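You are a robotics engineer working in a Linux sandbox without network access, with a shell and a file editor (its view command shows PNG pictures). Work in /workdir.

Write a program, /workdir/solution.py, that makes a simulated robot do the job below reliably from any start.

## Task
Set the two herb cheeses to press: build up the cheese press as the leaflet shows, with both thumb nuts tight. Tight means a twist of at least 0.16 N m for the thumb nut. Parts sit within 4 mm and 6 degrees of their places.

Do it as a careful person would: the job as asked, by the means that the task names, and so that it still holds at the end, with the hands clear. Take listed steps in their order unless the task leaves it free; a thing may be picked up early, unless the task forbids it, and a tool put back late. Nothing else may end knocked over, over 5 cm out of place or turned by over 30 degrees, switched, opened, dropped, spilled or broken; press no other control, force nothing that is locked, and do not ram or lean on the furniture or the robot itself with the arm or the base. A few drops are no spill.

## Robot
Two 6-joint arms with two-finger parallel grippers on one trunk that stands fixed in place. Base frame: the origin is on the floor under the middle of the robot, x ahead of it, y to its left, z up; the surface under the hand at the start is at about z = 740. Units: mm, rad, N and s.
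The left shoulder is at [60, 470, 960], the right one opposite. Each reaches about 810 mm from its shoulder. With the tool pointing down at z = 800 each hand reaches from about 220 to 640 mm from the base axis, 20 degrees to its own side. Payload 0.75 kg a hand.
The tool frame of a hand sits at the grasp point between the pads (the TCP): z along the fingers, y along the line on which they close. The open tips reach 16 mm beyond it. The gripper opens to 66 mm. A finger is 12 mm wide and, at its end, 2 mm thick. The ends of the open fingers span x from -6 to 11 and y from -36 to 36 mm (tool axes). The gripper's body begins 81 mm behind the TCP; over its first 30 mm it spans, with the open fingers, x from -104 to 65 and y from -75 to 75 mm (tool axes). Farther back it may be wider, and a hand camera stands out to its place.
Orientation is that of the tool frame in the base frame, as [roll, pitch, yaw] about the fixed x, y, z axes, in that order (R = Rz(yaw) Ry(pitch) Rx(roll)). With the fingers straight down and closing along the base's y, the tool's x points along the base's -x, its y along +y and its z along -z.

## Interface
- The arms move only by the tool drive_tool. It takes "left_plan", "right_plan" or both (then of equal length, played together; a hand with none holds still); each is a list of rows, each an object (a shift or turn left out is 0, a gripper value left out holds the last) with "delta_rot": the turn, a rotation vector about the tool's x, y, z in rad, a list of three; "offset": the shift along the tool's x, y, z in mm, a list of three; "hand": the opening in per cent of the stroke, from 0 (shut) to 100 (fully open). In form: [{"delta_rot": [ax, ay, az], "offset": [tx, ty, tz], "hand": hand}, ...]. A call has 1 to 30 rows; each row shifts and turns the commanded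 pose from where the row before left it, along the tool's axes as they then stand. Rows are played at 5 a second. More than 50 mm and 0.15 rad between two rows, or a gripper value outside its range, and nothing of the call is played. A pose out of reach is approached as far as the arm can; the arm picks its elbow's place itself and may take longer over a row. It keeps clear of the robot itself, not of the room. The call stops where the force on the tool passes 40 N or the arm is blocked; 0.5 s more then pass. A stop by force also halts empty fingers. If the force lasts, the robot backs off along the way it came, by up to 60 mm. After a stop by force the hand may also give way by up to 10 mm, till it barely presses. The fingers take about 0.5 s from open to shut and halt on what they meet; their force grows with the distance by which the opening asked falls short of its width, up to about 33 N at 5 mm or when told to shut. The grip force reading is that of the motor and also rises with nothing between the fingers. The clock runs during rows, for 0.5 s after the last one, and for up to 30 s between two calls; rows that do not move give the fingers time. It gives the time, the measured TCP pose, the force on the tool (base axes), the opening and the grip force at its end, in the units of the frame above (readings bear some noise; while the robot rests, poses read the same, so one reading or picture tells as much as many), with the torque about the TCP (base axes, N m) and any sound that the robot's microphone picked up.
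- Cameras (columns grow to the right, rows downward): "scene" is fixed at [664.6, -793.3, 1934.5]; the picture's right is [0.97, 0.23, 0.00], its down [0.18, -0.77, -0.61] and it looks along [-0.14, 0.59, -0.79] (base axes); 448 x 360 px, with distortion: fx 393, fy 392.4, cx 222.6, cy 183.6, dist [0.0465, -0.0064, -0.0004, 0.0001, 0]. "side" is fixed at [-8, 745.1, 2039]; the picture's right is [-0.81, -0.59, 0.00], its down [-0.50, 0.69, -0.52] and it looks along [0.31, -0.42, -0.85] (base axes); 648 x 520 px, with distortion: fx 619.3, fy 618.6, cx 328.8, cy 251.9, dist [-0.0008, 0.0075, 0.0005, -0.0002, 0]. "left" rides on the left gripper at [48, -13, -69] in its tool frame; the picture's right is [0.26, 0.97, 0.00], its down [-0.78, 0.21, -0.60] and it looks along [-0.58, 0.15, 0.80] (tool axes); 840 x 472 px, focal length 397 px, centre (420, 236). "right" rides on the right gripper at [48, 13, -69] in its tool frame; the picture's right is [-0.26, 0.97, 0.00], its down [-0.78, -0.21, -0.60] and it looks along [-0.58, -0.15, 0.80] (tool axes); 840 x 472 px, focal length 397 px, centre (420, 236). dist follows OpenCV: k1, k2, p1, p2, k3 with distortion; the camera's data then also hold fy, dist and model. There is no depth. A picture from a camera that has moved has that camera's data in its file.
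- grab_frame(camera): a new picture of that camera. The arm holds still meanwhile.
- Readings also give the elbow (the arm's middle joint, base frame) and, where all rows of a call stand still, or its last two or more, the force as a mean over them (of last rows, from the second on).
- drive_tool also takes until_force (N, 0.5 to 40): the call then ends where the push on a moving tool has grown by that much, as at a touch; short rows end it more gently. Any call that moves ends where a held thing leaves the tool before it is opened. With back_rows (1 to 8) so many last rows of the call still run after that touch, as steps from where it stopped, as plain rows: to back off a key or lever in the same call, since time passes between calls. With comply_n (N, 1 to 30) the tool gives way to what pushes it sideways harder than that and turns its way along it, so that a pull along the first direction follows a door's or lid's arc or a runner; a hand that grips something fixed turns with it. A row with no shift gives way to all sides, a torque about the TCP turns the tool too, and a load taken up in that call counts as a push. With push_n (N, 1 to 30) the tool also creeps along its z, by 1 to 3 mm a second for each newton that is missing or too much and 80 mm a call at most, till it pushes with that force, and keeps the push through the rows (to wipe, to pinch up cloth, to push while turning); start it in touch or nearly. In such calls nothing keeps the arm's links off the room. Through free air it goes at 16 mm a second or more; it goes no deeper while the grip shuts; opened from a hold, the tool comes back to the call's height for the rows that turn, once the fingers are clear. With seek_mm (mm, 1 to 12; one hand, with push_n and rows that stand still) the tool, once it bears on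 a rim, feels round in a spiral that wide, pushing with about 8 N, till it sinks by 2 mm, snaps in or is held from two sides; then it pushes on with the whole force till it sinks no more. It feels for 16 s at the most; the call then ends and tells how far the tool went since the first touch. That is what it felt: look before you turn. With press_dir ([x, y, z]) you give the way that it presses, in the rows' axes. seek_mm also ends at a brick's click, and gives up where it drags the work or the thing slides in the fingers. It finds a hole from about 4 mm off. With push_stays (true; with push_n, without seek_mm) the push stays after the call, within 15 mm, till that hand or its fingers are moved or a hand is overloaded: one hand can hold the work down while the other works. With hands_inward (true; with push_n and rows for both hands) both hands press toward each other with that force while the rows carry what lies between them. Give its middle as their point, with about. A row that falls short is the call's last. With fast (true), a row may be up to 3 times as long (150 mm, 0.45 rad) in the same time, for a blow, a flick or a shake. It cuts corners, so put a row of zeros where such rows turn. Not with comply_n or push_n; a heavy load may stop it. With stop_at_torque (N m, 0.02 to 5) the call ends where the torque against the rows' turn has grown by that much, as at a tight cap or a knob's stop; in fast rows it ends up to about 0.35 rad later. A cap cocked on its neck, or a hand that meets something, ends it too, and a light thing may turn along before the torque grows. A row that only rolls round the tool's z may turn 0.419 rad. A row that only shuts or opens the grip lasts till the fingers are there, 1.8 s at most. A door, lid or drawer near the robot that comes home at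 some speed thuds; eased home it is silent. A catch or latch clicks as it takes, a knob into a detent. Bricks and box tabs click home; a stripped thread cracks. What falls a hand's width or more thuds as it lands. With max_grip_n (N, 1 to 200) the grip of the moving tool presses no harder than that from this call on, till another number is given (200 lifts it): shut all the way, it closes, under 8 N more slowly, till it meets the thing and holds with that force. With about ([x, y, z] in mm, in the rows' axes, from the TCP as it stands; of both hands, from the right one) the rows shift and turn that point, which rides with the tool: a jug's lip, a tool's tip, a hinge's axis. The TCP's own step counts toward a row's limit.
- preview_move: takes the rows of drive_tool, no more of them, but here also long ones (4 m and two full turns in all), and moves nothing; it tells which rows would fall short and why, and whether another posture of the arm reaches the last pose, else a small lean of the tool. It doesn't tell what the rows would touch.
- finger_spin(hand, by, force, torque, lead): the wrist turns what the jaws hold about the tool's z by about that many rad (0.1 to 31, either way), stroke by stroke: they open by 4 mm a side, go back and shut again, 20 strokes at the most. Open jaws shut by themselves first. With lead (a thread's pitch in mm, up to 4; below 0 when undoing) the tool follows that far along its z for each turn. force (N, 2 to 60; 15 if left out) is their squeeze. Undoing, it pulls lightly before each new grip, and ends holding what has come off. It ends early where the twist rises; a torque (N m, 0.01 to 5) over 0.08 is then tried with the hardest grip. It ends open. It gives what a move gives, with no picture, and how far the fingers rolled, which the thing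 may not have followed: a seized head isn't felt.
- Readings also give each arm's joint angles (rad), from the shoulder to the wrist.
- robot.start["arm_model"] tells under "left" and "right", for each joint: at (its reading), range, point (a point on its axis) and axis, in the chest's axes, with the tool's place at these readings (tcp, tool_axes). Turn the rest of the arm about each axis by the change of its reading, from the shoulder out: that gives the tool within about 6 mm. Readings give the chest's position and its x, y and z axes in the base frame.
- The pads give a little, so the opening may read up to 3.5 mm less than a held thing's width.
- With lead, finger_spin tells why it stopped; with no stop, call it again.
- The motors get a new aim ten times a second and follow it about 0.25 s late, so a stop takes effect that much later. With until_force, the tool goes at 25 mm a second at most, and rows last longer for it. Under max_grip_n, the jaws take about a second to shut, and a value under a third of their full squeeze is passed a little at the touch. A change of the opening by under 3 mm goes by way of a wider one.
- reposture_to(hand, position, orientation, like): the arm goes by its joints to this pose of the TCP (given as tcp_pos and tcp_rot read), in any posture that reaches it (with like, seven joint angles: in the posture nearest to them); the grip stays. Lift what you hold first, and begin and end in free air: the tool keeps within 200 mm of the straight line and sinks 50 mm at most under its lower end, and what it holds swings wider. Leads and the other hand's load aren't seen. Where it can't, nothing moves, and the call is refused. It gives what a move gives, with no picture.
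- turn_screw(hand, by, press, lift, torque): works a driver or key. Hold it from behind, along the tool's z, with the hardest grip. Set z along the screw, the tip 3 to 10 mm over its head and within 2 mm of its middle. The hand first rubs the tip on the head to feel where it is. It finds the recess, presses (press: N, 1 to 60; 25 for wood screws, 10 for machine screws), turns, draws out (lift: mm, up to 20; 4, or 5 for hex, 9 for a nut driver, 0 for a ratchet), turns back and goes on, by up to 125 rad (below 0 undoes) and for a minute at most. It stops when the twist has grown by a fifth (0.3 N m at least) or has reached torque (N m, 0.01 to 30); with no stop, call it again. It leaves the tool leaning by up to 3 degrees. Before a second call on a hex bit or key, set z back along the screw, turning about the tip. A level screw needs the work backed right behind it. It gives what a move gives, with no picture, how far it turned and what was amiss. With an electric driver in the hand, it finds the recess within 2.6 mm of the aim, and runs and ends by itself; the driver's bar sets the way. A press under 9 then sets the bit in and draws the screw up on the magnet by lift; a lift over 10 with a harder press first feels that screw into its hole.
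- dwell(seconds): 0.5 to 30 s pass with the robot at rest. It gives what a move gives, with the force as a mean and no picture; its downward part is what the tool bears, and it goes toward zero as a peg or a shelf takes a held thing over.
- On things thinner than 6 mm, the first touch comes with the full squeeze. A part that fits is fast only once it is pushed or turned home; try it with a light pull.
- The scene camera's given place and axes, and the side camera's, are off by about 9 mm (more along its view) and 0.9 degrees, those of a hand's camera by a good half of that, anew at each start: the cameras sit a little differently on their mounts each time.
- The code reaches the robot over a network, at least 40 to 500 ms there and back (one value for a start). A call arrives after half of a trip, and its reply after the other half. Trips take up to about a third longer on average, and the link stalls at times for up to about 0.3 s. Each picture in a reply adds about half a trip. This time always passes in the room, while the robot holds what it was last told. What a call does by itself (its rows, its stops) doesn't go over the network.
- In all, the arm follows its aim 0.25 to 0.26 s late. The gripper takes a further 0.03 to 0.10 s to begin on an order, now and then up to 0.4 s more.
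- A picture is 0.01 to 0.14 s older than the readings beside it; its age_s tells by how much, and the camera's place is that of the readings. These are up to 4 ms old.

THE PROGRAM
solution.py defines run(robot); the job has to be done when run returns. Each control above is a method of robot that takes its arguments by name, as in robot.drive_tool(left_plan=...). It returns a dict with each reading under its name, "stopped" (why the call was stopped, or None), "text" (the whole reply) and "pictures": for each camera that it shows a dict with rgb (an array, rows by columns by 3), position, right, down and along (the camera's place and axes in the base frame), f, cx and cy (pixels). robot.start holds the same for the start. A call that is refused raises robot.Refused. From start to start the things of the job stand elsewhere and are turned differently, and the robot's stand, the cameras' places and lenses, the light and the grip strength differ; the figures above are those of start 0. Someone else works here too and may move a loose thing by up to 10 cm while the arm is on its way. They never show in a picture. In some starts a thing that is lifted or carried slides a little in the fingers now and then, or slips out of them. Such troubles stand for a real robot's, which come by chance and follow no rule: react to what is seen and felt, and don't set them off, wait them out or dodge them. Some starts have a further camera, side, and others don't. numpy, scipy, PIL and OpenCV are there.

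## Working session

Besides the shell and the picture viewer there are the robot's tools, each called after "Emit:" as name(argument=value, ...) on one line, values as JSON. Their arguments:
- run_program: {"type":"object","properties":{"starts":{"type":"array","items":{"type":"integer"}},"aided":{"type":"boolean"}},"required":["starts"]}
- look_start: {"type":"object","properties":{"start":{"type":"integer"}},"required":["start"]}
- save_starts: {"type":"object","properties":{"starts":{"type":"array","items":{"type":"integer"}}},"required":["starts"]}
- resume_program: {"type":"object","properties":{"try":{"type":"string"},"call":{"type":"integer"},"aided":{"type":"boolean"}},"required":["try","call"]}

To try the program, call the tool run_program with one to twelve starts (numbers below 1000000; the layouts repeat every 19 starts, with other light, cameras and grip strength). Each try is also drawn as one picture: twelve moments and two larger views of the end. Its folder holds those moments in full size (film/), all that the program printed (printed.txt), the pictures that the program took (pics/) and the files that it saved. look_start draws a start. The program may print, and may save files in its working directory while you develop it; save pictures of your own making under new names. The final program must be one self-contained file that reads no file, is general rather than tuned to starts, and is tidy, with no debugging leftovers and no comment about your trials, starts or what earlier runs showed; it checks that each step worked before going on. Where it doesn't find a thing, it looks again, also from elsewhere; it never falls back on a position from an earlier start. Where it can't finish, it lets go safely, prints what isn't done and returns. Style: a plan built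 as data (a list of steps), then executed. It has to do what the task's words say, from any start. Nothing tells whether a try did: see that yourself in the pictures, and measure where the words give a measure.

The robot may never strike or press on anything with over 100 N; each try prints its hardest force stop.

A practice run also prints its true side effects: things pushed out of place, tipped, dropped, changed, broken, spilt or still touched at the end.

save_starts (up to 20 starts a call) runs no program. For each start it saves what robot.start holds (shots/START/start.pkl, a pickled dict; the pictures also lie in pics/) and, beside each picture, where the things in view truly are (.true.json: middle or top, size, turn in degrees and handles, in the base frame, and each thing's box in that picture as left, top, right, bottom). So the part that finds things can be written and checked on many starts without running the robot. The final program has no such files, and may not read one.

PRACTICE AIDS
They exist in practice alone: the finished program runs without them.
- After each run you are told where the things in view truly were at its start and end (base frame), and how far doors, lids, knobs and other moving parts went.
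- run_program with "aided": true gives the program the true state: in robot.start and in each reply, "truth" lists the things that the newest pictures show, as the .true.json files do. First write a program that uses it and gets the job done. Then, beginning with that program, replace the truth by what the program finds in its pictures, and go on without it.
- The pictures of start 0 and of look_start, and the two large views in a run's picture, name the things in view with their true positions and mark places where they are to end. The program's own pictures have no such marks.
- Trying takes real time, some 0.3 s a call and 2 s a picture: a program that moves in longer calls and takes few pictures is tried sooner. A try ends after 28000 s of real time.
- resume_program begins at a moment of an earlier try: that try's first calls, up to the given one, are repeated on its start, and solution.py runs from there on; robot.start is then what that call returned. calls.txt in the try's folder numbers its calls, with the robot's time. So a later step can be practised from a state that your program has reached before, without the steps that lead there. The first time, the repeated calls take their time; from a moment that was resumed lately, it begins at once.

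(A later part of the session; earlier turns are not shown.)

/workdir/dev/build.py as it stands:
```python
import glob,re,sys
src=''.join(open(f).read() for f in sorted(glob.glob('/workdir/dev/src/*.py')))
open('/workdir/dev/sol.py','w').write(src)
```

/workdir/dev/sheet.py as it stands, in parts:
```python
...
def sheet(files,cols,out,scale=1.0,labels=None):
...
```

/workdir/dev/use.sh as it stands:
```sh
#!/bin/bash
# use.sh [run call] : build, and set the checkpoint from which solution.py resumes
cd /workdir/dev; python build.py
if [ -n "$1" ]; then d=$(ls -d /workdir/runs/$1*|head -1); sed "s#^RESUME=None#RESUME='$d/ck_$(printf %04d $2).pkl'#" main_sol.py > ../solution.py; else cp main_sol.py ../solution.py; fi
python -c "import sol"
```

```bash
cd /workdir; cp solution.py dev/solution_050.py; ls runs/050_start146 runs/050_start146/film; cat runs/050_start146/printed.txt | cut -c1-200; cat > dev/ends.py <<'E'
import numpy as np,sys,re
# each line: start base(x y turn) tray(x y turn) grid(x y turn) bar(x y turn) then x y of mould cheese follower spring washer mould cheese follower spring washer nut nut
for l in sys.stdin:
    v=list(map(float,l.split()))
    if not v: continue
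    b=np.array(v[1:3]);a=np.radians(v[3])
    P=np.array(v[13:]).reshape(-1,2)
    nuts=P[-2:];d=nuts[0]-nuts[1];d/=np.linalg.norm(d)
    errs=[np.linalg.norm(np.array(v[i:i+2])-b) for i in (4,7,10)]
    turns=[abs((v[i+2]-v[3]+90)%180-90) for i in (4,7,10)]
    ax=np.array([np.cos(a),np.sin(a)])
    for p,r in zip(P,[43,43,43,105,105]*2+[105,105]):
        errs.append(min(np.linalg.norm(p-b-s*r*ax) for s in (1,-1)))
    print(int(v[0]),'worst offset %.1f mm, worst turn %d deg'%(max(errs),max(turns)),np.round(errs,1))
E
python dev/ends.py <<'E'
140 516 -59 -85 517 -60 95 517 -60 95 517 -58 -85 513 -17 518 -103 512 -17 525 -164 508 46 520 -102 513 -16 518 -102 507 44 524 -164 524 -164 507 45
141 372 -13 48 373 -14 -132 374 -14 47 372 -12 -133 344 -45 345 -46 343 -45 443 64 302 -90 402 18 403 18 401 18 302 -92 443 64 301 -91 443 64
142 382 -63 9 383 -63 9 383 -64 -171 383 -62 -171 341 -70 424 -56 341 -69 485 -46 278 -79 425 -57 339 -69 425 -56 278 -79 486 -47 486 -47 279 -79
143 363 -54 179 364 -53 -1 364 -52 -1 363 -54 179 321 -52 320 -50 407 -53 259 -53 258 -52 406 -53 407 -53 322 -52 467 -55 467 -56 468 -56 258 -52
144 356 -46 -87 356 -47 -86 357 -47 94 357 -47 93 359 -89 353 -6 353 -4 351 58 350 60 354 -5 359 -88 359 -88 361 -150 361 -150 350 59 362 -151
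145 498 -33 -86 499 -34 -86 497 -33 94 498 -32 -86 495 10 494 11 502 -75 505 -139 492 72 500 -75 499 -75 496 11 491 71 506 -138 491 72 505 -138
146 416 43 152 416 43 -28 417 42 -29 417 43 -28 454 21 378 64 378 63 322 92 508 -6 379 64 455 22 454 22 508 -7 323 93 508 -6 323 92
147 496 -17 -94 496 -16 86 495 -15 86 497 -18 86 498 27 492 -57 499 26 490 -121 504 88 493 -59 498 29 493 -59 503 87 489 -121 503 88 489 -122
148 402 46 171 402 45 170 403 45 170 402 47 171 360 53 360 52 444 38 298 64 298 64 444 38 444 38 359 53 506 30 506 30 505 29 298 63
149 447 -103 11 447 -103 10 447 -102 10 446 -103 11 488 -95 406 -110 405 -111 344 -121 344 -122 405 -110 488 -93 489 -94 550 -83 550 -83 550 -83 343 -122
150 403 104 119 404 103 119 404 104 119 403 103 119 425 67 426 66 424 66 454 11 453 12 383 141 384 141 383 142 352 196 353 195 453 12 353 196
151 397 93 -49 398 93 132 397 93 -48 397 92 132 369 124 368 126 369 124 329 171 328 171 425 62 424 61 426 61 468 14 467 15 467 14 328 172
E
```

```text
runs/050_start146:
calls.txt
film
film.png
pics
printed.txt
solution.py

runs/050_start146/film:
00_0s.png
01_56s.png
02_137s.png
03_214s.png
04_343s.png
05_682s.png
06_839s.png
07_1167s.png
08_1436s.png
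09_1772s.png
10_2418s.png
11_2653s.png
Setback while trying to fit the tray: the tray sits askew
Setback while trying to fit the tray: the tray sits askew
Setback while trying to fit the second nut: the nut is not where it was
The first nut is tight: 0.25 N m beyond its free run.
The second nut is tight: 0.26 N m beyond its free run.
The cheeses are set to press.
140 worst offset 2.1 mm, worst turn 0 deg [1.4 1.4 1.4 1.1 2.1 0.9 0.4 1.2 0.3 0.8 1.8 1.6 1.2 1.2 0.6]
141 worst offset 2.4 mm, worst turn 1 deg [1.4 2.2 1.  0.8 2.1 0.2 1.3 1.1 1.6 2.4 1.  1.  1.3 0.7 1.3]
142 worst offset 1.6 mm, worst turn 0 deg [1.  1.4 1.4 1.5 0.5 1.6 0.9 0.5 0.9 0.9 0.6 0.5 0.5 0.5 0.8]
143 worst offset 3.2 mm, worst turn 0 deg [1.4 2.2 0.  1.6 3.2 2.  1.3 0.2 1.8 2.  2.4 1.3 1.  0.2 0.2]
144 worst offset 3.0 mm, worst turn 1 deg [1.  1.4 1.4 0.8 3.  1.2 1.  1.3 2.  1.2 1.2 1.  1.  0.5 0.5]
145 worst offset 2.2 mm, worst turn 0 deg [1.4 1.  1.  0.1 1.5 1.3 1.3 1.3 1.3 2.2 1.5 0.8 0.7 0.4 0.4]
146 worst offset 1.8 mm, worst turn 1 deg [0.  1.4 1.  1.8 0.8 0.2 1.3 0.8 1.3 1.3 0.8 1.  0.8 0.8 0.4]
147 worst offset 3.3 mm, worst turn 0 deg [1.  2.2 1.4 1.5 3.1 0.1 1.5 0.7 0.9 3.3 0.9 0.8 0.8 0.4 0.4]
148 worst offset 1.6 mm, worst turn 1 deg [1.  1.4 1.  0.5 0.9 1.4 1.6 1.6 1.4 1.4 0.6 0.5 0.5 0.9 0.6]
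149 worst offset 2.2 mm, worst turn 1 deg [0.  1.  1.  1.2 1.7 0.3 2.  1.  1.2 2.2 0.8 0.1 0.1 0.1 1.4]
150 worst offset 2.2 mm, worst turn 0 deg [1.4 1.  1.  1.3 2.2 0.4 1.2 0.9 1.  1.9 0.9 0.2 1.2 0.9 0.9]
151 worst offset 2.1 mm, worst turn 1 deg [1.  0.  1.  1.5 1.  1.5 1.5 1.2 1.5 1.3 0.9 2.1 1.7 1.1 0.3]
```

View /workdir/runs/050_start146/film.png

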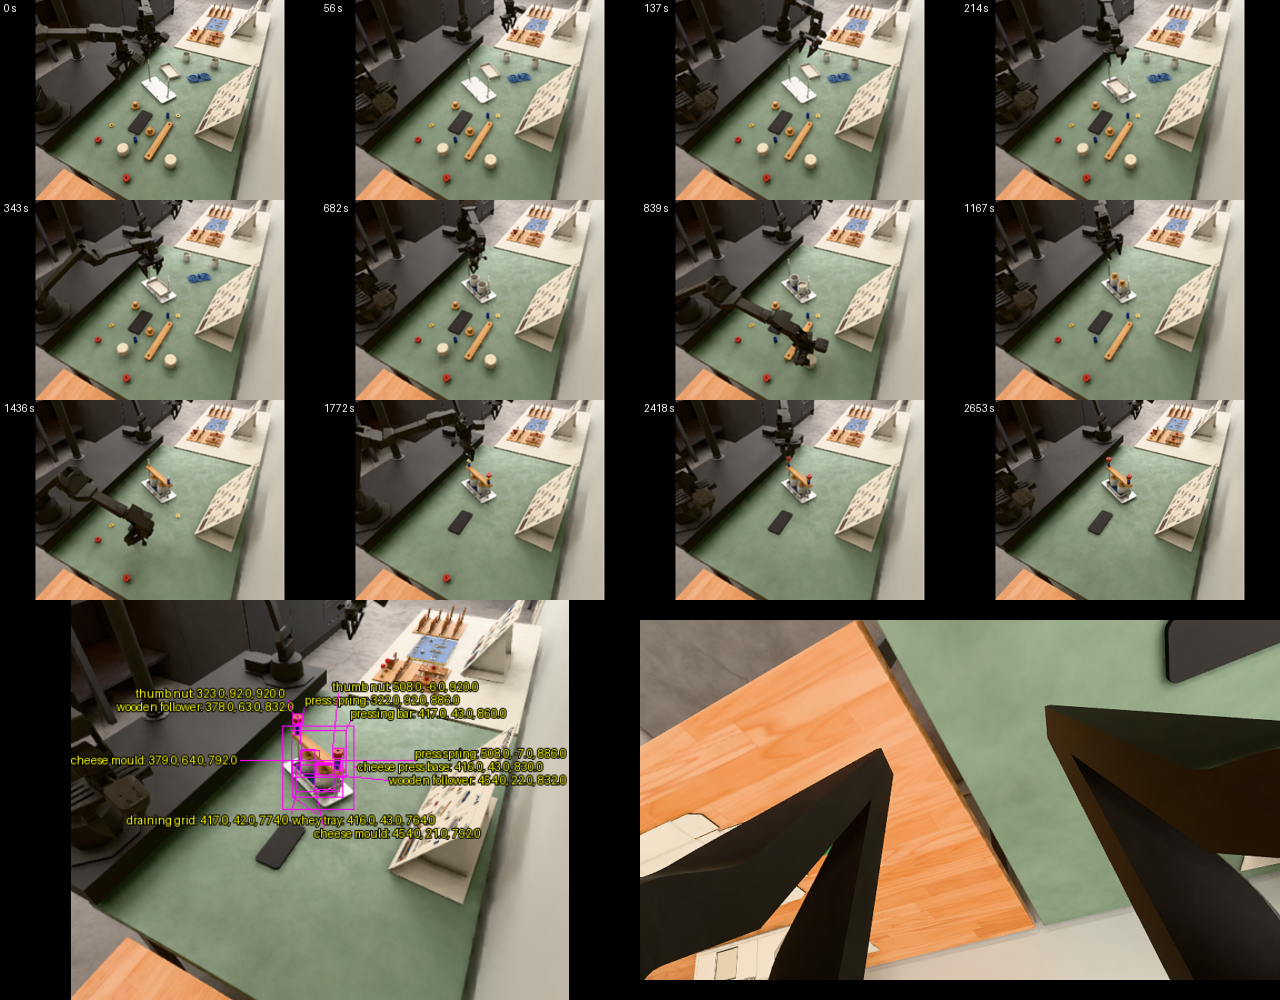

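```bash
cd /workdir/runs; ls 050_start146/pics | grep png | head -60 | tr '\n' ' '; grep -n grab_frame 050_start146/calls.txt | sed -n 18,60p | awk '{printf "%s %s; ",$1,$2}'; cat ../dev/sheet.py
```

```text
000_left.png 000_right.png 000_scene.png 000_side.png 009_left.png 011_left.png 014_left.png 017_left.png 019_left.png 022_left.png 027_left.png 030_left.png 034_right.png 036_right.png 039_right.png 042_right.png 044_right.png 047_right.png 052_right.png 055_right.png 061_left.png 067_left.png 071_left.png 075_left.png 082_left.png 099_left.png 1002_right.png 1007_right.png 1014_right.png 1019_right.png 1022_right.png 1026_right.png 1031_right.png 1033_right.png 1035_right.png 1038_right.png 1041_right.png 1046_right.png 104_left.png 1059_right.png 1065_right.png 1078_right.png 1083_right.png 1086_right.png 1089_right.png 1136_right.png 113_left.png 1181_right.png 119_left.png 1229_right.png 123_left.png 125_left.png 1272_right.png 129_left.png 1303_left.png 133_left.png 1358_left.png 138_left.png 1391_left.png 1423_left.png 47:47 137.9; 50:50 147.4; 53:53 154.2; 60:60 162.1; 74:74 185.3; 79:79 190.5; 87:87 198.8; 92:92 207.1; 95:95 215.9; 97:97 222.2; 100:100 232.6; 103:103 245.3; 108:108 250.9; 122:122 275.1; 127:127 280.3; 135:135 288.6; 140:140 297.1; 143:143 306.1; 145:145 312.4; 148:148 322.9; 153:153 346.0; 161:161 354.9; 174:174 373.0; 179:179 378.2; 188:188 387.5; 193:193 395.8; 196:196 407.0; 199:199 416.0; 201:201 422.3; 206:206 447.9; 211:211 453.6; 225:225 474.8; 230:230 480.2; 239:239 489.9; 249:249 504.6; 252:252 514.8; 254:254 521.5; 256:256 527.5; 260:260 549.5; 266:266 556.1; 280:280 577.2; 285:285 582.6; 293:293 591.3; import cv2,numpy as np,sys
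def sheet(files,cols,out,scale=1.0,labels=None):
    ims=[cv2.imread(f) if isinstance(f,str) else f for f in files]
    ims=[cv2.resize(i,None,fx=scale,fy=scale,interpolation=cv2.INTER_CUBIC if scale>1 else cv2.INTER_AREA) for i in ims]
    h=max(i.shape[0] for i in ims);w=max(i.shape[1] for i in ims)
    rows=(len(ims)+cols-1)//cols
    S=np.zeros((rows*h,cols*w,3),np.uint8)
    for k,i in enumerate(ims):
        r,c=divmod(k,cols);S[r*h:r*h+i.shape[0],c*w:c*w+i.shape[1]]=i
        cv2.putText(S,str(labels[k] if labels else k),(c*w+3,r*h+15),cv2.FONT_HERSHEY_SIMPLEX,0.5,(0,0,255),2)
    cv2.imwrite(out,S)
```

```bash
cd /workdir/dev; python - <<'E'
import glob,os
from sheet import sheet
fs=sorted(glob.glob('/workdir/runs/050_start146/pics/*.png'),key=lambda f:int(os.path.basename(f).split('_')[0]))[4:]
fs=fs[19:48]
print([os.path.basename(f) for f in fs])
sel=[fs[i] for i in (2,4,5,6,7,8,13,14,15,22,23,24)]
sheet(sel,3,'/workdir/view/a.png',0.6,[os.path.basename(f) for f in sel])
E
```

```text
['075_left.png', '082_left.png', '099_left.png', '104_left.png', '113_left.png', '119_left.png', '123_left.png', '125_left.png', '129_left.png', '133_left.png', '138_left.png', '154_left.png', '159_left.png', '167_left.png', '173_left.png', '177_left.png', '179_left.png', '183_left.png', '189_right.png', '197_right.png', '211_right.png', '216_right.png', '226_right.png', '231_right.png', '235_right.png', '238_right.png', '240_right.png', '246_left.png', '251_left.png']
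```

View /workdir/view/a.png

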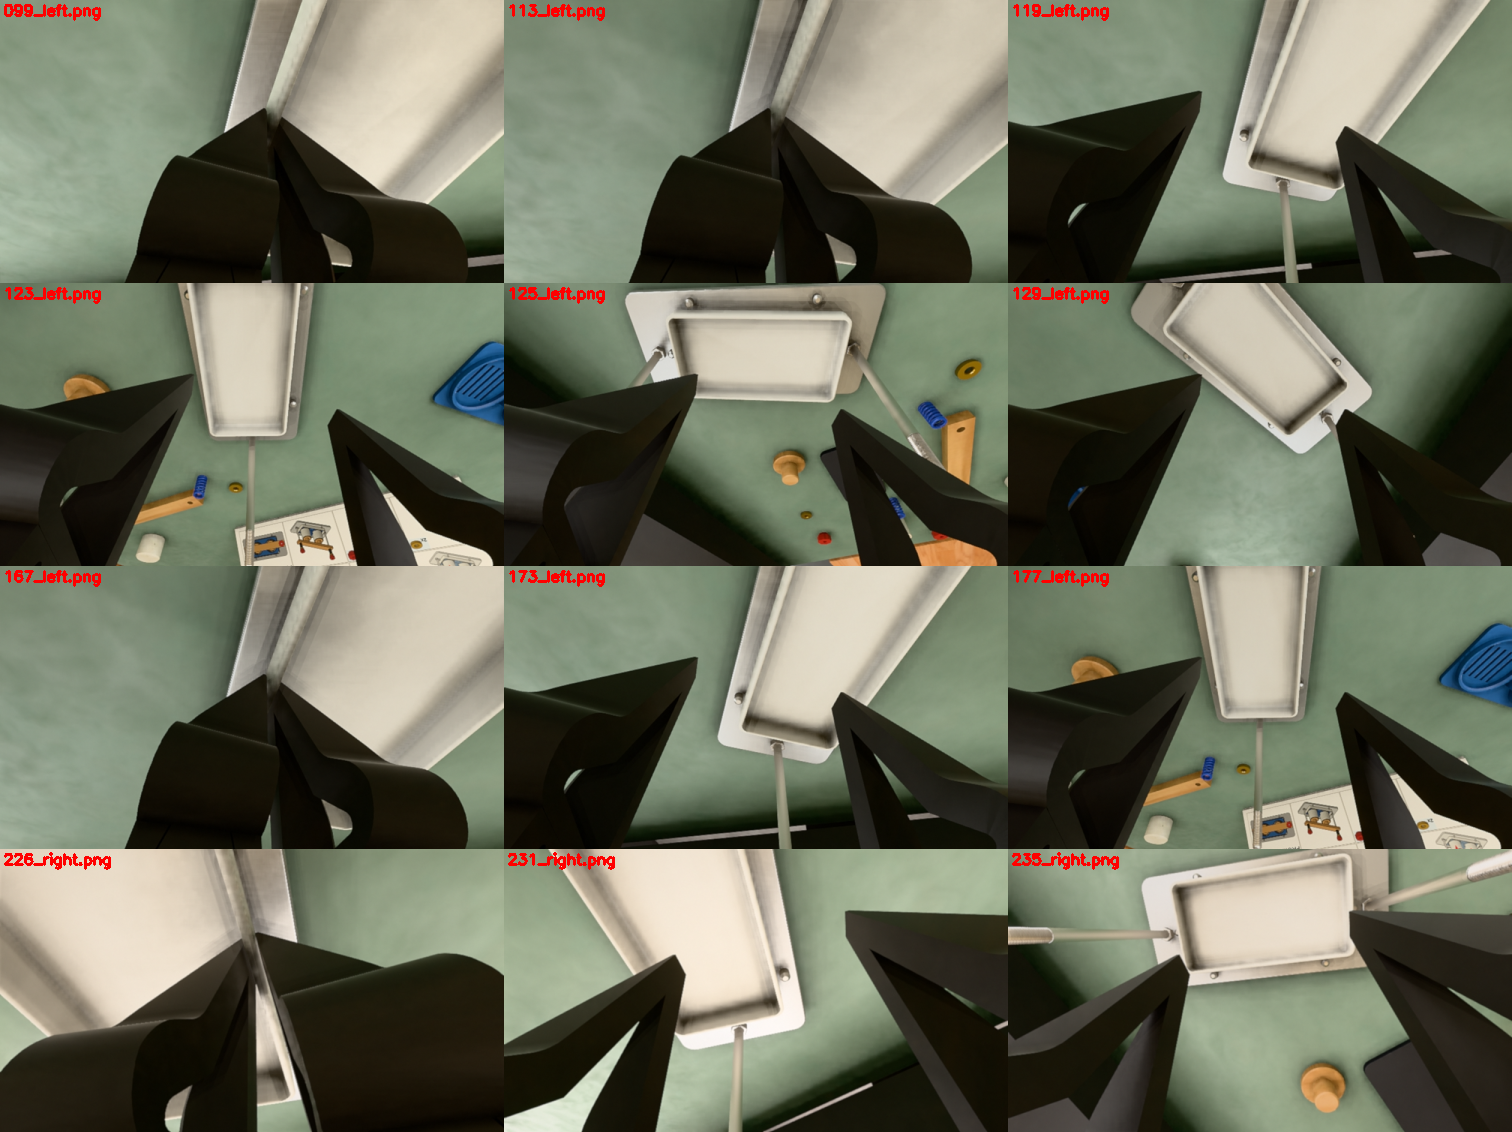

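```bash
cd /workdir/dev; ./use.sh; sed -i 's/#EXTRA/del sol.PLAN[2:]/' ../solution.py; cat ../solution.py
```

```text
import sys
sys.path.insert(0,'/workdir/dev')
import wrap,sol,traceback
RESUME=None
def run(robot):
    P=wrap.setup(robot,RESUME)
    del sol.PLAN[2:]
    try: sol.run(P)
    except BaseException:
        traceback.print_exc(file=sys.stdout);wrap.dump(wrap.JOB,'fail.pkl')
```

Emit:
run_program(starts=[145,146,147], aided=true)

```text
start 145: the program ran to its end; ended at 303 s after 153 calls; force stops 0; side effects: none; picture: runs/051_start145/film.png
truly, at the start (base frame, mm): cheese press base middle [499.0, -37.0, 830.0], turned -88.0 degrees; whey tray middle [325.0, 241.0, 751.0], turned -107.0 degrees; draining grid middle [644.0, 235.0, 757.0], turned 170.0 degrees; pressing bar middle [625.0, -279.0, 748.0], turned -83.0 degrees; cheese mould middle [502.0, 186.0, 770.0], turned -31.0 degrees; herb cheese middle [640.0, -95.0, 763.0], turned 53.0 degrees; wooden follower middle [546.0, -222.0, 760.0], turned -104.0 degrees; press spring middle [581.0, -457.0, 758.0], turned 149.0 degrees; brass washer middle [433.0, -435.0, 743.0], turned 131.0 degrees; cheese mould middle [567.0, 371.0, 770.0], turned -112.0 degrees; herb cheese middle [368.0, 69.0, 763.0], turned -16.0 degrees; wooden follower middle [327.0, -512.0, 760.0], turned -138.0 degrees; press spring middle [557.0, -353.0, 758.0], turned -140.0 degrees; brass washer middle [612.0, -577.0, 743.0], turned 145.0 degrees; thumb nut middle [340.0, -378.0, 749.0], turned 103.0 degrees; thumb nut middle [632.0, -473.0, 749.0], turned -77.0 degrees
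truly, at the end (base frame, mm): cheese press base middle [499.0, -37.0, 830.0], turned -88.0 degrees; whey tray middle [499.0, -38.0, 764.0], turned -87.0 degrees; draining grid middle [644.0, 235.0, 757.0], turned 170.0 degrees; pressing bar middle [625.0, -279.0, 748.0], turned -83.0 degrees; cheese mould middle [502.0, 186.0, 770.0], turned -31.0 degrees; herb cheese middle [640.0, -95.0, 763.0], turned 53.0 degrees; wooden follower middle [546.0, -222.0, 760.0], turned -104.0 degrees; press spring middle [581.0, -457.0, 758.0], turned 149.0 degrees; brass washer middle [433.0, -435.0, 743.0], turned 131.0 degrees; cheese mould middle [567.0, 371.0, 770.0], turned -112.0 degrees; herb cheese middle [368.0, 69.0, 763.0], turned -16.0 degrees; wooden follower middle [327.0, -512.0, 760.0], turned -138.0 degrees; press spring middle [557.0, -353.0, 758.0], turned -140.0 degrees; brass washer middle [612.0, -577.0, 743.0], turned 145.0 degrees; thumb nut middle [340.0, -378.0, 749.0], turned 103.0 degrees; thumb nut middle [632.0, -473.0, 749.0], turned -77.0 degrees
The cheeses are set to press.

start 146: the program ran to its end; ended at 258 s after 105 calls; force stops 0; side effects: none; picture: runs/051_start146/film.png
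truly, at the start (base frame, mm): cheese press base middle [415.0, 44.0, 830.0], turned 152.0 degrees; whey tray middle [397.0, 260.0, 751.0], turned -38.0 degrees; draining grid middle [614.0, 289.0, 757.0], turned 41.0 degrees; pressing bar middle [598.0, -297.0, 748.0], turned -93.0 degrees; cheese mould middle [449.0, 462.0, 770.0], turned -39.0 degrees; herb cheese middle [698.0, -385.0, 763.0], turned -107.0 degrees; wooden follower middle [363.0, -156.0, 760.0], turned -26.0 degrees; press spring middle [492.0, -359.0, 758.0], turned 117.0 degrees; brass washer middle [618.0, -105.0, 743.0], turned 167.0 degrees; cheese mould middle [671.0, 477.0, 770.0], turned 156.0 degrees; herb cheese middle [473.0, -435.0, 763.0], turned -30.0 degrees; wooden follower middle [531.0, -278.0, 760.0], turned -1.0 degrees; press spring middle [570.0, -142.0, 758.0], turned -150.0 degrees; brass washer middle [322.0, -332.0, 743.0], turned -24.0 degrees; thumb nut middle [321.0, -441.0, 749.0], turned 58.0 degrees; thumb nut middle [559.0, -534.0, 749.0], turned -56.0 degrees
truly, at the end (base frame, mm): cheese press base middle [415.0, 44.0, 830.0], turned 152.0 degrees; whey tray middle [415.0, 43.0, 764.0], turned 152.0 degrees; draining grid middle [614.0, 289.0, 757.0], turned 41.0 degrees; pressing bar middle [598.0, -297.0, 748.0], turned -93.0 degrees; cheese mould middle [449.0, 462.0, 770.0], turned -39.0 degrees; herb cheese middle [698.0, -385.0, 763.0], turned -107.0 degrees; wooden follower middle [363.0, -156.0, 760.0], turned -26.0 degrees; press spring middle [492.0, -359.0, 758.0], turned 117.0 degrees; brass washer middle [618.0, -105.0, 743.0], turned 167.0 degrees; cheese mould middle [671.0, 477.0, 770.0], turned 156.0 degrees; herb cheese middle [473.0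, -435.0, 763.0], turned -30.0 degrees; wooden follower middle [531.0, -278.0, 760.0], turned -1.0 degrees; press spring middle [570.0, -142.0, 758.0], turned -150.0 degrees; brass washer middle [322.0, -332.0, 743.0], turned -24.0 degrees; thumb nut middle [321.0, -441.0, 749.0], turned 58.0 degrees; thumb nut middle [559.0, -534.0, 749.0], turned -56.0 degrees
Setback while trying to fit the tray: the tray is not where it was
The cheeses are set to press.

start 147: the program ran to its end; ended at 266 s after 135 calls; force stops 0; side effects: none; picture: runs/051_start147/film.png
truly, at the start (base frame, mm): cheese press base middle [497.0, -17.0, 830.0], turned -94.0 degrees; whey tray middle [341.0, 217.0, 751.0], turned -81.0 degrees; draining grid middle [658.0, 172.0, 757.0], turned 92.0 degrees; pressing bar middle [686.0, -440.0, 748.0], turned -2.0 degrees; cheese mould middle [572.0, 414.0, 770.0], turned -35.0 degrees; herb cheese middle [321.0, -349.0, 763.0], turned 146.0 degrees; wooden follower middle [661.0, -254.0, 760.0], turned 162.0 degrees; press spring middle [272.0, -136.0, 758.0], turned -90.0 degrees; brass washer middle [317.0, -492.0, 743.0], turned -69.0 degrees; cheese mould middle [463.0, 320.0, 770.0], turned -17.0 degrees; herb cheese middle [375.0, -47.0, 763.0], turned 126.0 degrees; wooden follower middle [559.0, -575.0, 760.0], turned 73.0 degrees; press spring middle [277.0, -497.0, 758.0], turned 2.0 degrees; brass washer middle [565.0, -275.0, 743.0], turned 150.0 degrees; thumb nut middle [639.0, -106.0, 749.0], turned 96.0 degrees; thumb nut middle [464.0, -456.0, 749.0], turned 121.0 degrees
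truly, at the end (base frame, mm): cheese press base middle [497.0, -17.0, 830.0], turned -94.0 degrees; whey tray middle [496.0, -18.0, 764.0], turned 86.0 degrees; draining grid middle [658.0, 172.0, 757.0], turned 92.0 degrees; pressing bar middle [686.0, -440.0, 748.0], turned -2.0 degrees; cheese mould middle [572.0, 414.0, 770.0], turned -35.0 degrees; herb cheese middle [321.0, -349.0, 763.0], turned 146.0 degrees; wooden follower middle [661.0, -254.0, 760.0], turned 162.0 degrees; press spring middle [272.0, -136.0, 758.0], turned -90.0 degrees; brass washer middle [317.0, -492.0, 743.0], turned -69.0 degrees; cheese mould middle [463.0, 320.0, 770.0], turned -17.0 degrees; herb cheese middle [375.0, -47.0, 763.0], turned 126.0 degrees; wooden follower middle [559.0, -575.0, 760.0], turned 73.0 degrees; press spring middle [277.0, -497.0, 758.0], turned 2.0 degrees; brass washer middle [565.0, -275.0, 743.0], turned 150.0 degrees; thumb nut middle [639.0, -106.0, 749.0], turned 96.0 degrees; thumb nut middle [464.0, -456.0, 749.0], turned 121.0 degrees
Setback while trying to fit the tray: the tray has turned too far in the fingers
The cheeses are set to press.
```

```bash
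cd /workdir; cp dev/solution_050.py solution.py; cd runs; for s in 145 146 147; do echo == $s; grep -v -E " (lower|lift|guess|slide|stroke|wring|bear) " 051_start$s/trace.txt | cut -c1-220; done
```

```text
== 145
48 step name=fit the tray t=128.60 cpu=9.18 wall=57.24
48 plan arm=left cost=3.00 direct=False tilt=0.00 slant=(0 0 0) at=[330.05 238.53 740.21] lie=0.39 grip=((0 43.50 10) 3.14 3 0 False)
52 hover sighting=(0.55 0.81 1.00 1.00 83.75) moved=[-0.41 0.30 -0.04]
59 hover sighting=(0.48 0.78 1.00 1.00 69.00) moved=[-0.09 -0.60 0.00]
68 down short=-1.53
69 shut opening=2.10
72 truth kind=tray err=[1.29 -0.43 0.21] yaw=0.78 tilt=(0.00 0.85) inhand=[4.24 44.22 10.52] base=True
72 held sighting=(0.12 0.71 1.00 1.00 14.65) at=[2.97 43.90 21.72] axis=[-0.00 -0.01 -1.00] press=(0.00 0.00 0.00 0.00 0.00)
80 set level=True
85 plan arm=right cost=5.79 direct=True tilt=12.00 slant=(0 0 0) at=[320.12 -60.37 740.03] lie=0.56 grip=((0 43.50 10) 0 3 0 False)
91 hover sighting=(0.52 0.72 0.99 0.99 63.05) moved=[0.73 -0.62 -0.07]
98 hover sighting=(0.46 0.60 1.00 1.00 42.05) moved=[0.70 -0.14 -0.17]
106 down short=0.36
107 shut opening=2.20
111 truth kind=tray err=[0.23 -0.02 0.86] yaw=0.44 tilt=(1.00 0.39) inhand=[3.84 -44.05 11.49] base=True
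111 held sighting=(0.13 0.61 0.95 0.95 11.30) at=[6.28 -43.95 23.10] axis=[-0.21 0.01 -0.98] press=(0.09 0.95 0.95 0.95 9.40)
115 truth kind=tray err=[-0.12 -0.09 0.97] yaw=-0.21 tilt=(1.00 0.33) inhand=[3.99 -43.82 11.45] base=True
115 held sighting=(0.13 0.66 1.00 1.00 14.30) at=[6.42 -44.08 23.17] axis=[-0.21 0.01 -0.98] press=(0.07 0.93 0.93 0.93 7.00)
123 truth kind=tray err=[0.44 -0.25 -0.87] yaw=-0.09 tilt=(2.00 0.71) inhand=[4.19 -44.20 8.97] base=True
123 held sighting=(0.11 0.42 1.00 1.00 4.80) at=[6.08 -44.00 18.92] axis=[-0.21 0.02 -0.98] press=(0.06 1.00 0.92 0.92 6.80)
123 placed short=2.15 error=[1.24 -0.80 6.38] tilt=0.71
126 truth kind=tray err=[0.19 -0.71 1.42] yaw=0.64 tilt=(1.00 0.35) inhand=[4.31 -44.16 11.03] base=True
126 held sighting=(0.13 0.71 0.95 0.95 15.30) at=[6.23 -44.17 23.32] axis=[-0.21 0.01 -0.98] press=(0.09 1.00 1.00 1.00 10.80)
131 truth kind=tray err=[0.25 -0.82 0.95] yaw=0.71 tilt=(1.00 0.29) inhand=[4.59 -44.29 11.56] base=True
131 held sighting=(0.13 0.74 0.95 0.95 16.30) at=[6.33 -44.24 23.41] axis=[-0.21 0.01 -0.98] press=(0.07 0.87 0.93 0.93 6.00)
141 truth kind=tray err=[-0.11 -0.65 1.39] yaw=0.71 tilt=(0.00 0.72) inhand=[4.21 -43.76 9.88] base=True
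141 held sighting=(0.09 0.67 1.00 1.00 11.70) at=[6.23 -44.24 22.11] axis=[-0.21 0.03 -0.98] press=(0.06 1.00 1.00 1.00 7.20)
141 placed short=-2.17 error=[-0.34 -0.30 -0.89] tilt=0.72
148 seat sighting=(1.44 0.61 1.00 1.00 129.05) error=[-0.97 0.46 -0.06] home=[-0.97 0.46 12.94]
152 doubt hoped=(3.06 0.58 1.00 1.00 249.75) rival=(3.06 0.59 1.00 1.00 261.75) error=[-0.97 0.37 -0.16]
152 step name=end t=289.90 cpu=21.47 wall=135.87
== 146
50 step name=fit the tray t=148.00 cpu=7.88 wall=60.61
50 plan arm=left cost=4.18 direct=True tilt=0.00 slant=(0 0 0) at=[393.41 263.08 739.94] lie=0.18 grip=((0 43.50 10) 3.14 3 0 False)
53 hover sighting=(0.56 0.00 0.26 0.00 -110.20) moved=[-0.07 -0.01 0.01]
53 SETBACK why=the tray is not where it was
60 examined spot=[393.37 263.10 750.00] found=[405.42 318.60 751.02] axis=[-0.00 -0.00 1.00]
60 plan arm=left cost=6.18 direct=True tilt=0.00 slant=(0 0 0) at=[405.44 318.64 740.02] lie=0.24 grip=((0 43.50 10) 3.14 3 0 False)
63 hover sighting=(0.56 0.87 1.00 1.00 94.95) moved=[0.11 0.09 -0.65]
68 hover sighting=(0.51 0.76 1.00 1.00 70.80) moved=[0.76 -0.28 -0.07]
77 down short=-0.85
78 shut opening=2.20
82 truth kind=tray err=[1.80 -1.04 0.68] yaw=0.33 tilt=(1.00 0.70) inhand=[5.04 43.92 10.41] base=True
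82 held sighting=(0.13 0.59 1.00 1.00 11.90) at=[2.95 43.95 22.10] axis=[0.00 -0.01 -1.00] press=(0.10 0.90 0.95 0.95 9.60)
87 truth kind=tray err=[1.18 -0.84 1.81] yaw=0.04 tilt=(1.00 0.75) inhand=[4.41 44.31 9.65] base=True
87 held sighting=(0.13 0.67 1.00 1.00 14.90) at=[2.94 44.27 22.46] axis=[0.00 -0.01 -1.00] press=(0.08 1.00 1.00 1.00 10.20)
96 truth kind=tray err=[1.14 -0.73 1.55] yaw=0.18 tilt=(0.00 0.15) inhand=[4.18 44.29 7.89] base=True
96 held sighting=(0.12 0.57 1.00 1.00 10.70) at=[2.83 44.39 20.43] axis=[-0.00 -0.02 -1.00] press=(0.07 1.00 0.93 0.93 8.00)
96 placed short=-2.07 error=[0.31 1.59 -0.05] tilt=0.15
104 seat sighting=(1.32 0.73 1.00 1.00 166.05) error=[-0.14 0.62 -0.09] home=[-0.14 0.62 12.91]
104 step name=end t=249.90 cpu=17.28 wall=110.23
== 147
48 step name=fit the tray t=123.20 cpu=8.43 wall=55.53
48 plan arm=left cost=10.34 direct=True tilt=12.00 slant=(0 0 0) at=[342.27 219.94 740.26] lie=0.33 grip=((0 43.50 10) 3.14 3 0 False)
52 hover sighting=(0.52 0.84 0.90 0.90 76.55) moved=[0.20 0.33 0.03]
58 hover sighting=(0.42 0.72 0.70 0.70 32.80) moved=[0.39 -0.59 -0.04]
67 down short=-1.37
68 shut opening=2.10
72 truth kind=tray err=[-0.16 0.83 2.18] yaw=0.07 tilt=(11.00 10.49) inhand=[1.63 44.35 11.97] base=True
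72 held sighting=(0.09 0.85 1.00 1.00 14.60) at=[5.41 44.68 24.46] axis=[-0.38 -0.01 -0.93] press=(0.08 1.00 1.00 1.00 10.20)
72 SETBACK why=the tray has turned too far in the fingers
75 truth kind=tray err=[-0.72 -0.85 2.52] yaw=0.24 tilt=(10.00 10.39) inhand=[0.84 43.52 11.30] base=True
75 held sighting=(0.10 0.93 1.00 1.00 18.90) at=[4.87 44.60 24.08] axis=[-0.38 -0.02 -0.92] press=(0.00 0.00 0.00 0.00 0.00)
84 set level=True
89 plan arm=right cost=10.35 direct=True tilt=12.00 slant=(0 0 0) at=[319.90 63.96 740.11] lie=0.26 grip=((0 43.50 10) 0 3 0 False)
95 hover sighting=(0.53 0.84 1.00 1.00 83.95) moved=[-0.06 -0.33 -0.02]
101 hover sighting=(0.45 0.83 0.73 0.73 52.45) moved=[-0.95 -0.06 -0.15]
108 down short=-0.23
109 shut opening=2.40
112 truth kind=tray err=[0.86 -1.07 0.15] yaw=-0.28 tilt=(0.00 0.71) inhand=[3.00 -44.78 11.94] base=True
112 held sighting=(0.12 0.69 1.00 1.00 14.25) at=[4.21 -43.95 23.08] axis=[-0.20 0.01 -0.98] press=(0.10 0.95 1.00 1.00 10.40)
115 truth kind=tray err=[0.39 -0.45 2.02] yaw=0.22 tilt=(1.00 0.77) inhand=[2.16 -44.33 10.44] base=True
115 held sighting=(0.12 0.74 1.00 1.00 16.25) at=[4.30 -44.07 23.29] axis=[-0.20 0.01 -0.98] press=(0.08 0.88 0.94 0.88 6.60)
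126 truth kind=tray err=[0.33 -0.20 1.05] yaw=0.51 tilt=(0.00 0.55) inhand=[2.10 -44.16 10.44] base=True
126 held sighting=(0.08 0.67 1.00 1.00 10.40) at=[4.33 -44.02 22.29] axis=[-0.20 0.02 -0.98] press=(0.06 1.00 1.00 1.00 7.20)
126 placed short=-1.60 error=[0.11 1.17 -0.55] tilt=0.55
134 seat sighting=(1.29 0.72 1.00 1.00 157.90) error=[-0.45 1.27 -0.20] home=[-0.45 1.27 12.80]
134 step name=end t=259.00 cpu=12.91 wall=115.71
```

```bash
cd /workdir; grep -n -i -E "dbg|trace|todo|truth|open\(|pickle|imwrite|start [0-9]|trial|earlier run" solution.py; sed -n 1,240p solution.py
```

```text
504:    trials = [(ground.mean(0), heading + turn) for turn in turns]
510:        for middle, heading in trials:
519:        trials = [(middle, heading + turn) for turn in ((0, -swing, swing) if len(turns) > 1 else (0,))]
1043:        before, trials = self.snapshot(), []
1050:            if not trials and thing.sighting.share < 0.075:
1052:            trials.append((thing.seen() * thing.sighting.sharp + 0.15 * (not trials), start))
1053:            if trials[0][0] > 0.7:
1055:        self.restore(max(trials, key=lambda trial: trial[0])[1])
"""Build up the cheese press with two arms and their hand cameras.

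The parts are found by fitting their outlines to the pictures. The same fit calibrates the
arms, so that a part in the fingers can be lined up with its place. PLAN lists the steps.
Lengths are in mm and angles in rad; a pose is a 4 x 4 matrix.
"""
import functools
import itertools
from collections import namedtuple

import cv2
import numpy as np
from numpy.linalg import inv, norm
from scipy.linalg import block_diag
from scipy.spatial import ConvexHull
from scipy.spatial.transform import Rotation

TABLE = 740.0
WORK_AREA = np.array([[195.0, -780.0], [860.0, 780.0]])
DEG = np.pi / 180
UP = np.array([0.0, 0.0, 1.0])


class Setback(Exception):
    """A step did not come out as it should."""


# ---------------------------------------------------------------------------- geometry

def frame(shift=(0, 0, 0), turn=(0, 0, 0)):
    pose = np.eye(4)
    pose[:3, :3] = cv2.Rodrigues(np.array(turn, float))[0]
    pose[:3, 3] = shift
    return pose


def rise(height):
    return frame((0, 0, height))


def spin(angle):
    return frame(turn=(0, 0, angle))


def turn_of(pose):
    return Rotation.from_matrix(pose[:3, :3]).as_rotvec()


def apply(pose, points):
    """Points moved by a pose, or by each of several poses."""
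    shift = pose[:3, 3] if pose.ndim == 2 else pose[:, None, :3, 3]
    return np.asarray(points) @ pose[..., :3, :3].swapaxes(-1, -2) + shift


def about(point, turn):
    """The motion that turns space about a point."""
    return frame(point, turn) @ frame(-np.asarray(point))


def nudged(pose, step):
    """The pose shifted by step[:3] and turned about its own origin by step[3:], in outer axes."""
    return frame(step[:3]) @ about(pose[:3, 3], step[3:]) @ pose


def unit(vectors):
    return vectors / np.maximum(norm(vectors, axis=-1, keepdims=True), 1e-9)


def cross(a, b):
    product = np.empty(np.broadcast_shapes(a.shape, b.shape))
    for i, j, k in ((0, 1, 2), (1, 2, 0), (2, 0, 1)):
        product[..., i] = a[..., j] * b[..., k] - a[..., k] * b[..., j]
    return product


def tilt_of(pose):
    return float(np.arccos(np.clip(pose[2, 2], -1, 1)))


def bearing(vector):
    return float(np.arctan2(vector[1], vector[0]))


def corners(xs, ys, zs):
    return np.array(list(itertools.product(xs, ys, zs)), float)


# ---------------------------------------------------------------------------- shapes

def oblong(length, width, radius, centre=(0, 0)):
    """Points around a rectangle with round corners, anticlockwise."""
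    count = int(np.clip(radius, 4, 16))
    arcs = []
    for quarter, signs in enumerate([(1, 1), (-1, 1), (-1, -1), (1, -1)]):
        angles = (quarter + (np.arange(count) + 0.5) / count) * np.pi / 2
        middle = np.multiply(signs, (length / 2 - radius, width / 2 - radius)) + centre
        arcs.append(middle + radius * np.c_[np.cos(angles), np.sin(angles)])
    points = []
    for arc, following in zip(arcs, arcs[1:] + arcs[:1]):
        side = np.linspace(arc[-1], following[0], 2 + int(norm(following[0] - arc[-1]) / 4))
        points += [arc, side[1:-1]]
    return np.pad(np.vstack(points), ((0, 0), (0, 1)))


def circle(radius, centre=(0, 0), lobe=0.0):
    """Points around a circle, or around a knob with eight lobes of that height."""
    angles = np.linspace(0, 2 * np.pi, 64 if radius > 7 else 32, endpoint=False)
    radii = radius + lobe * np.cos(8 * angles)
    return np.c_[centre[0] + radii * np.cos(angles), centre[1] + radii * np.sin(angles), 0 * angles]


def normals_of(rim):
    ahead = unit(np.roll(rim, -1, 0) - rim)
    return cross(unit(ahead + np.roll(ahead, 1, 0)), UP)


# Roles of edges: a bore is darker than its rim, a lit face is brighter than its surround, and a backed
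# edge has its own colour behind it.
FAINT, BORE, LIT, BACKED, OUTER = range(5)


class Prism:
    """A body with upright sides. Bores show as rims in its top; a floor makes the bore a cavity."""
    SIDES = np.vstack([circle(1.0)[::2], UP, -UP])

    def __init__(self, rim, low, high, bevel=0.5, bores=(), floor=None, role=None):
        self.rim, self.low, self.high, self.bevel, self.role = rim, low, high, bevel, role
        self.normals = normals_of(rim)
        self.convex_normals = normals_of(cv2.blur(np.tile(rim, (3, 1)), (1, 9))[len(rim):2 * len(rim)])
        self.bores = [(bore + UP * high, normals_of(bore)) for bore in bores]
        self.cavity = None if floor is None else Prism(bores[0], floor, high + 1)
        self.vertices = np.vstack([rim + UP * low, rim + UP * high])
        self.extent = (self.vertices @ self.SIDES.T).max(0)
        self.middle = self.vertices.mean(0)
        self.radius = norm(self.vertices - self.middle, axis=1).max()

    def distance(self, points):
        """How far the points lie outside of the body, at least."""
        return (points @ self.SIDES.T - self.extent).max(-1)

    def edges(self, eye):
        """Points of the outline seen from the eye, their outward normals, and which are not bores."""
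        facing = ((eye - self.rim) * self.convex_normals).sum(1) > 0
        core, along = self.rim - self.bevel * self.normals, cross(UP, self.normals)
        low, high = self.low + self.bevel, self.high - self.bevel
        pieces = []
        for height, sign, in_view in ((low, -1, eye[2] < low), (high, 1, eye[2] > high)):
            shown = facing != in_view
            pieces.append((core[shown] + UP * height, along[shown], self.normals[shown] + sign * UP))
        heights = np.arange(low + 1, high, 2.0)[:, None] * UP
        for i in np.flatnonzero(facing != np.roll(facing, 1)):
            pieces.append((core[i] + heights, UP + 0 * heights, self.normals[i] + 0 * heights))
        outer = sum(len(piece[0]) for piece in pieces)
        if eye[2] > self.high + 10:
            pieces += [(bore, cross(UP, normals), normals) for bore, normals in self.bores]
        points, along, outward = (np.vstack(column) for column in zip(*pieces))
        normals = unit(cross(along, points - eye))
        normals *= np.where((normals * outward).sum(1) < 0, -1, 1)[:, None]
        points[:outer] += self.bevel * normals[:outer]
        return points, normals, np.arange(len(points)) < outer

    def hides(self, eye, points):
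        rays = points - eye
        hidden = norm(cross(unit(rays), self.middle - eye), axis=1) < self.radius
        if hidden.any():
            rays = rays[hidden]
            slopes = rays @ self.SIDES.T + 1e-9
            meets = (self.extent - 0.3 - self.SIDES @ eye) / slopes
            enter = np.where(slopes < 0, meets, 0).max(1)
            blocked = enter < np.where(slopes > 0, meets, 1).min(1).clip(max=1)
            if self.cavity:
                blocked &= np.maximum(self.cavity.distance(eye + rays * enter[:, None]),
                                      self.cavity.distance(eye + rays)) > 0.5
            hidden[hidden] = blocked
        return hidden


ROD_X, ROD_TOP = 105.0, 181.0
RING_X = 43.0
SIDES_OF_PRESS = (-1, 1)

# Each kind has its origin under its middle. `turns` is the order of its symmetry, 0 if round.
Kind = namedtuple("Kind", "count colour turns prisms")
KINDS = {
    "base": Kind(1, "pale", 2, [Prism(oblong(250, 120, 12), 9.8, 13, 1.6)] + [
        Prism(circle(4, (side * ROD_X, 0)), 18, ROD_TOP, 1.8, role=FAINT) for side in SIDES_OF_PRESS]),
    "tray": Kind(1, "pale", 2, [Prism(oblong(170, 90, 8), 0, 22, 1.2, [oblong(164, 84, 5)], floor=4)]),
    "grid": Kind(1, "blue", 2, [Prism(oblong(160, 80, 10), 0, 4.5, 0.8), Prism(oblong(8, 30, 2), 4, 34, 1.2)] + [
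        Prism(circle(35, (side * RING_X, 0)), 4, 11, role=FAINT) for side in SIDES_OF_PRESS]),
    "mould": Kind(2, "pale", 0, [Prism(circle(30), 0, 60, 0.2, [circle(27)], floor=3)]),
    "cheese": Kind(2, "pale", 0, [Prism(circle(25.5), 0, 46, 4)]),
    "follower": Kind(2, "tan", 0, [Prism(circle(26), 0, 12, 1.5), Prism(circle(13), 12, 40, 1.5)]),
    "bar": Kind(1, "tan", 2, [
        Prism(oblong(244, 32, 1), 0, 16, 0.8, [circle(5, (side * ROD_X, 0)) for side in SIDES_OF_PRESS])]),
    "spring": Kind(2, "blue", 0, [Prism(circle(8.7), 0, 36, 1.5)]),
    "washer": Kind(2, "tan", 0, [Prism(circle(12), 0, 6, 0.5, [circle(5)])]),
    "nut": Kind(2, "red", 0, [Prism(circle(15.2, lobe=0.75), 6, 18, 0.3, [circle(4.1)]), Prism(circle(11), 0, 6, 0.3)]),
    "slate": Kind(1, "dark", 2, [Prism(oblong(160, 75, 10), 0, 8, 0.8)]),
}
SUNK_CHEESE = [Prism(circle(22.3), 44, 46, 0.3, role=LIT)]  # in its mould, only the flat of its top is lit
FINISHED_PRESS = [Prism(oblong(244, 32, 1), 0, 128)] + [
    Prism(circle(16, (side * ROD_X, 0)), 0, 196) for side in SIDES_OF_PRESS]

# The angles in degrees by which a round part may come to rest tipped over, and the parts with like ends.
FALLS = {"mould": (90, 180), "cheese": (90,), "follower": (115,), "spring": (90,), "nut": (90, 180)}
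REVERSIBLE = ("cheese", "spring")


def at_rest(kind, fall=0):
    """The pose of a part that lies on the table, tipped by an angle, with its middle over the origin."""
    prisms, turn = KINDS[kind].prisms, frame(turn=(0, fall * DEG, 0))
    lowest = min(apply(turn, prism.vertices)[:, 2].min() for prism in prisms) if fall else 0
    return frame((*-apply(turn, prisms[0].middle)[:2], TABLE - lowest)) @ turn


def settled(kind, pose):
    """The pose in which a part comes to rest when it is let go just above the table."""
    fall = min((0, *FALLS.get(kind, ())), key=lambda fall: abs(fall * DEG - tilt_of(pose)))
    middle = apply(pose, KINDS[kind].prisms[0].middle)
    return frame(middle * (1, 1, 0), UP * bearing(pose[:2, 2 if fall % 180 else 0])) @ at_rest(kind, fall)


def tipped(pose):
    return tilt_of(pose) > 45 * DEG


def finger_pieces(opening):
    """The two fingers as convex sets of points in the tool frame."""
    tip = corners((-2, 7.8), (0, 2.2), (16.5,))
    waist = corners((-13.2, 14.2), (3, 15.7), (-15,))
    root = corners((-24, 20), (5, 28), (-45,))
    hub = np.vstack([corners((10, 16), (3, 30), (-28,)), corners((10, 22), (3, 55), (-40, -58))])
    pieces = [np.vstack([tip, waist]), np.vstack([waist, root]), hub]
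    return [(piece + (0, opening / 2, 0)) * (1, sign, 1) for sign in (1, -1) for piece in pieces]


# ---------------------------------------------------------------------------- pictures

FOCAL, CENTRE, SIZE = 397.1, np.array([419.5, 235.5]), np.array([840, 472])
```

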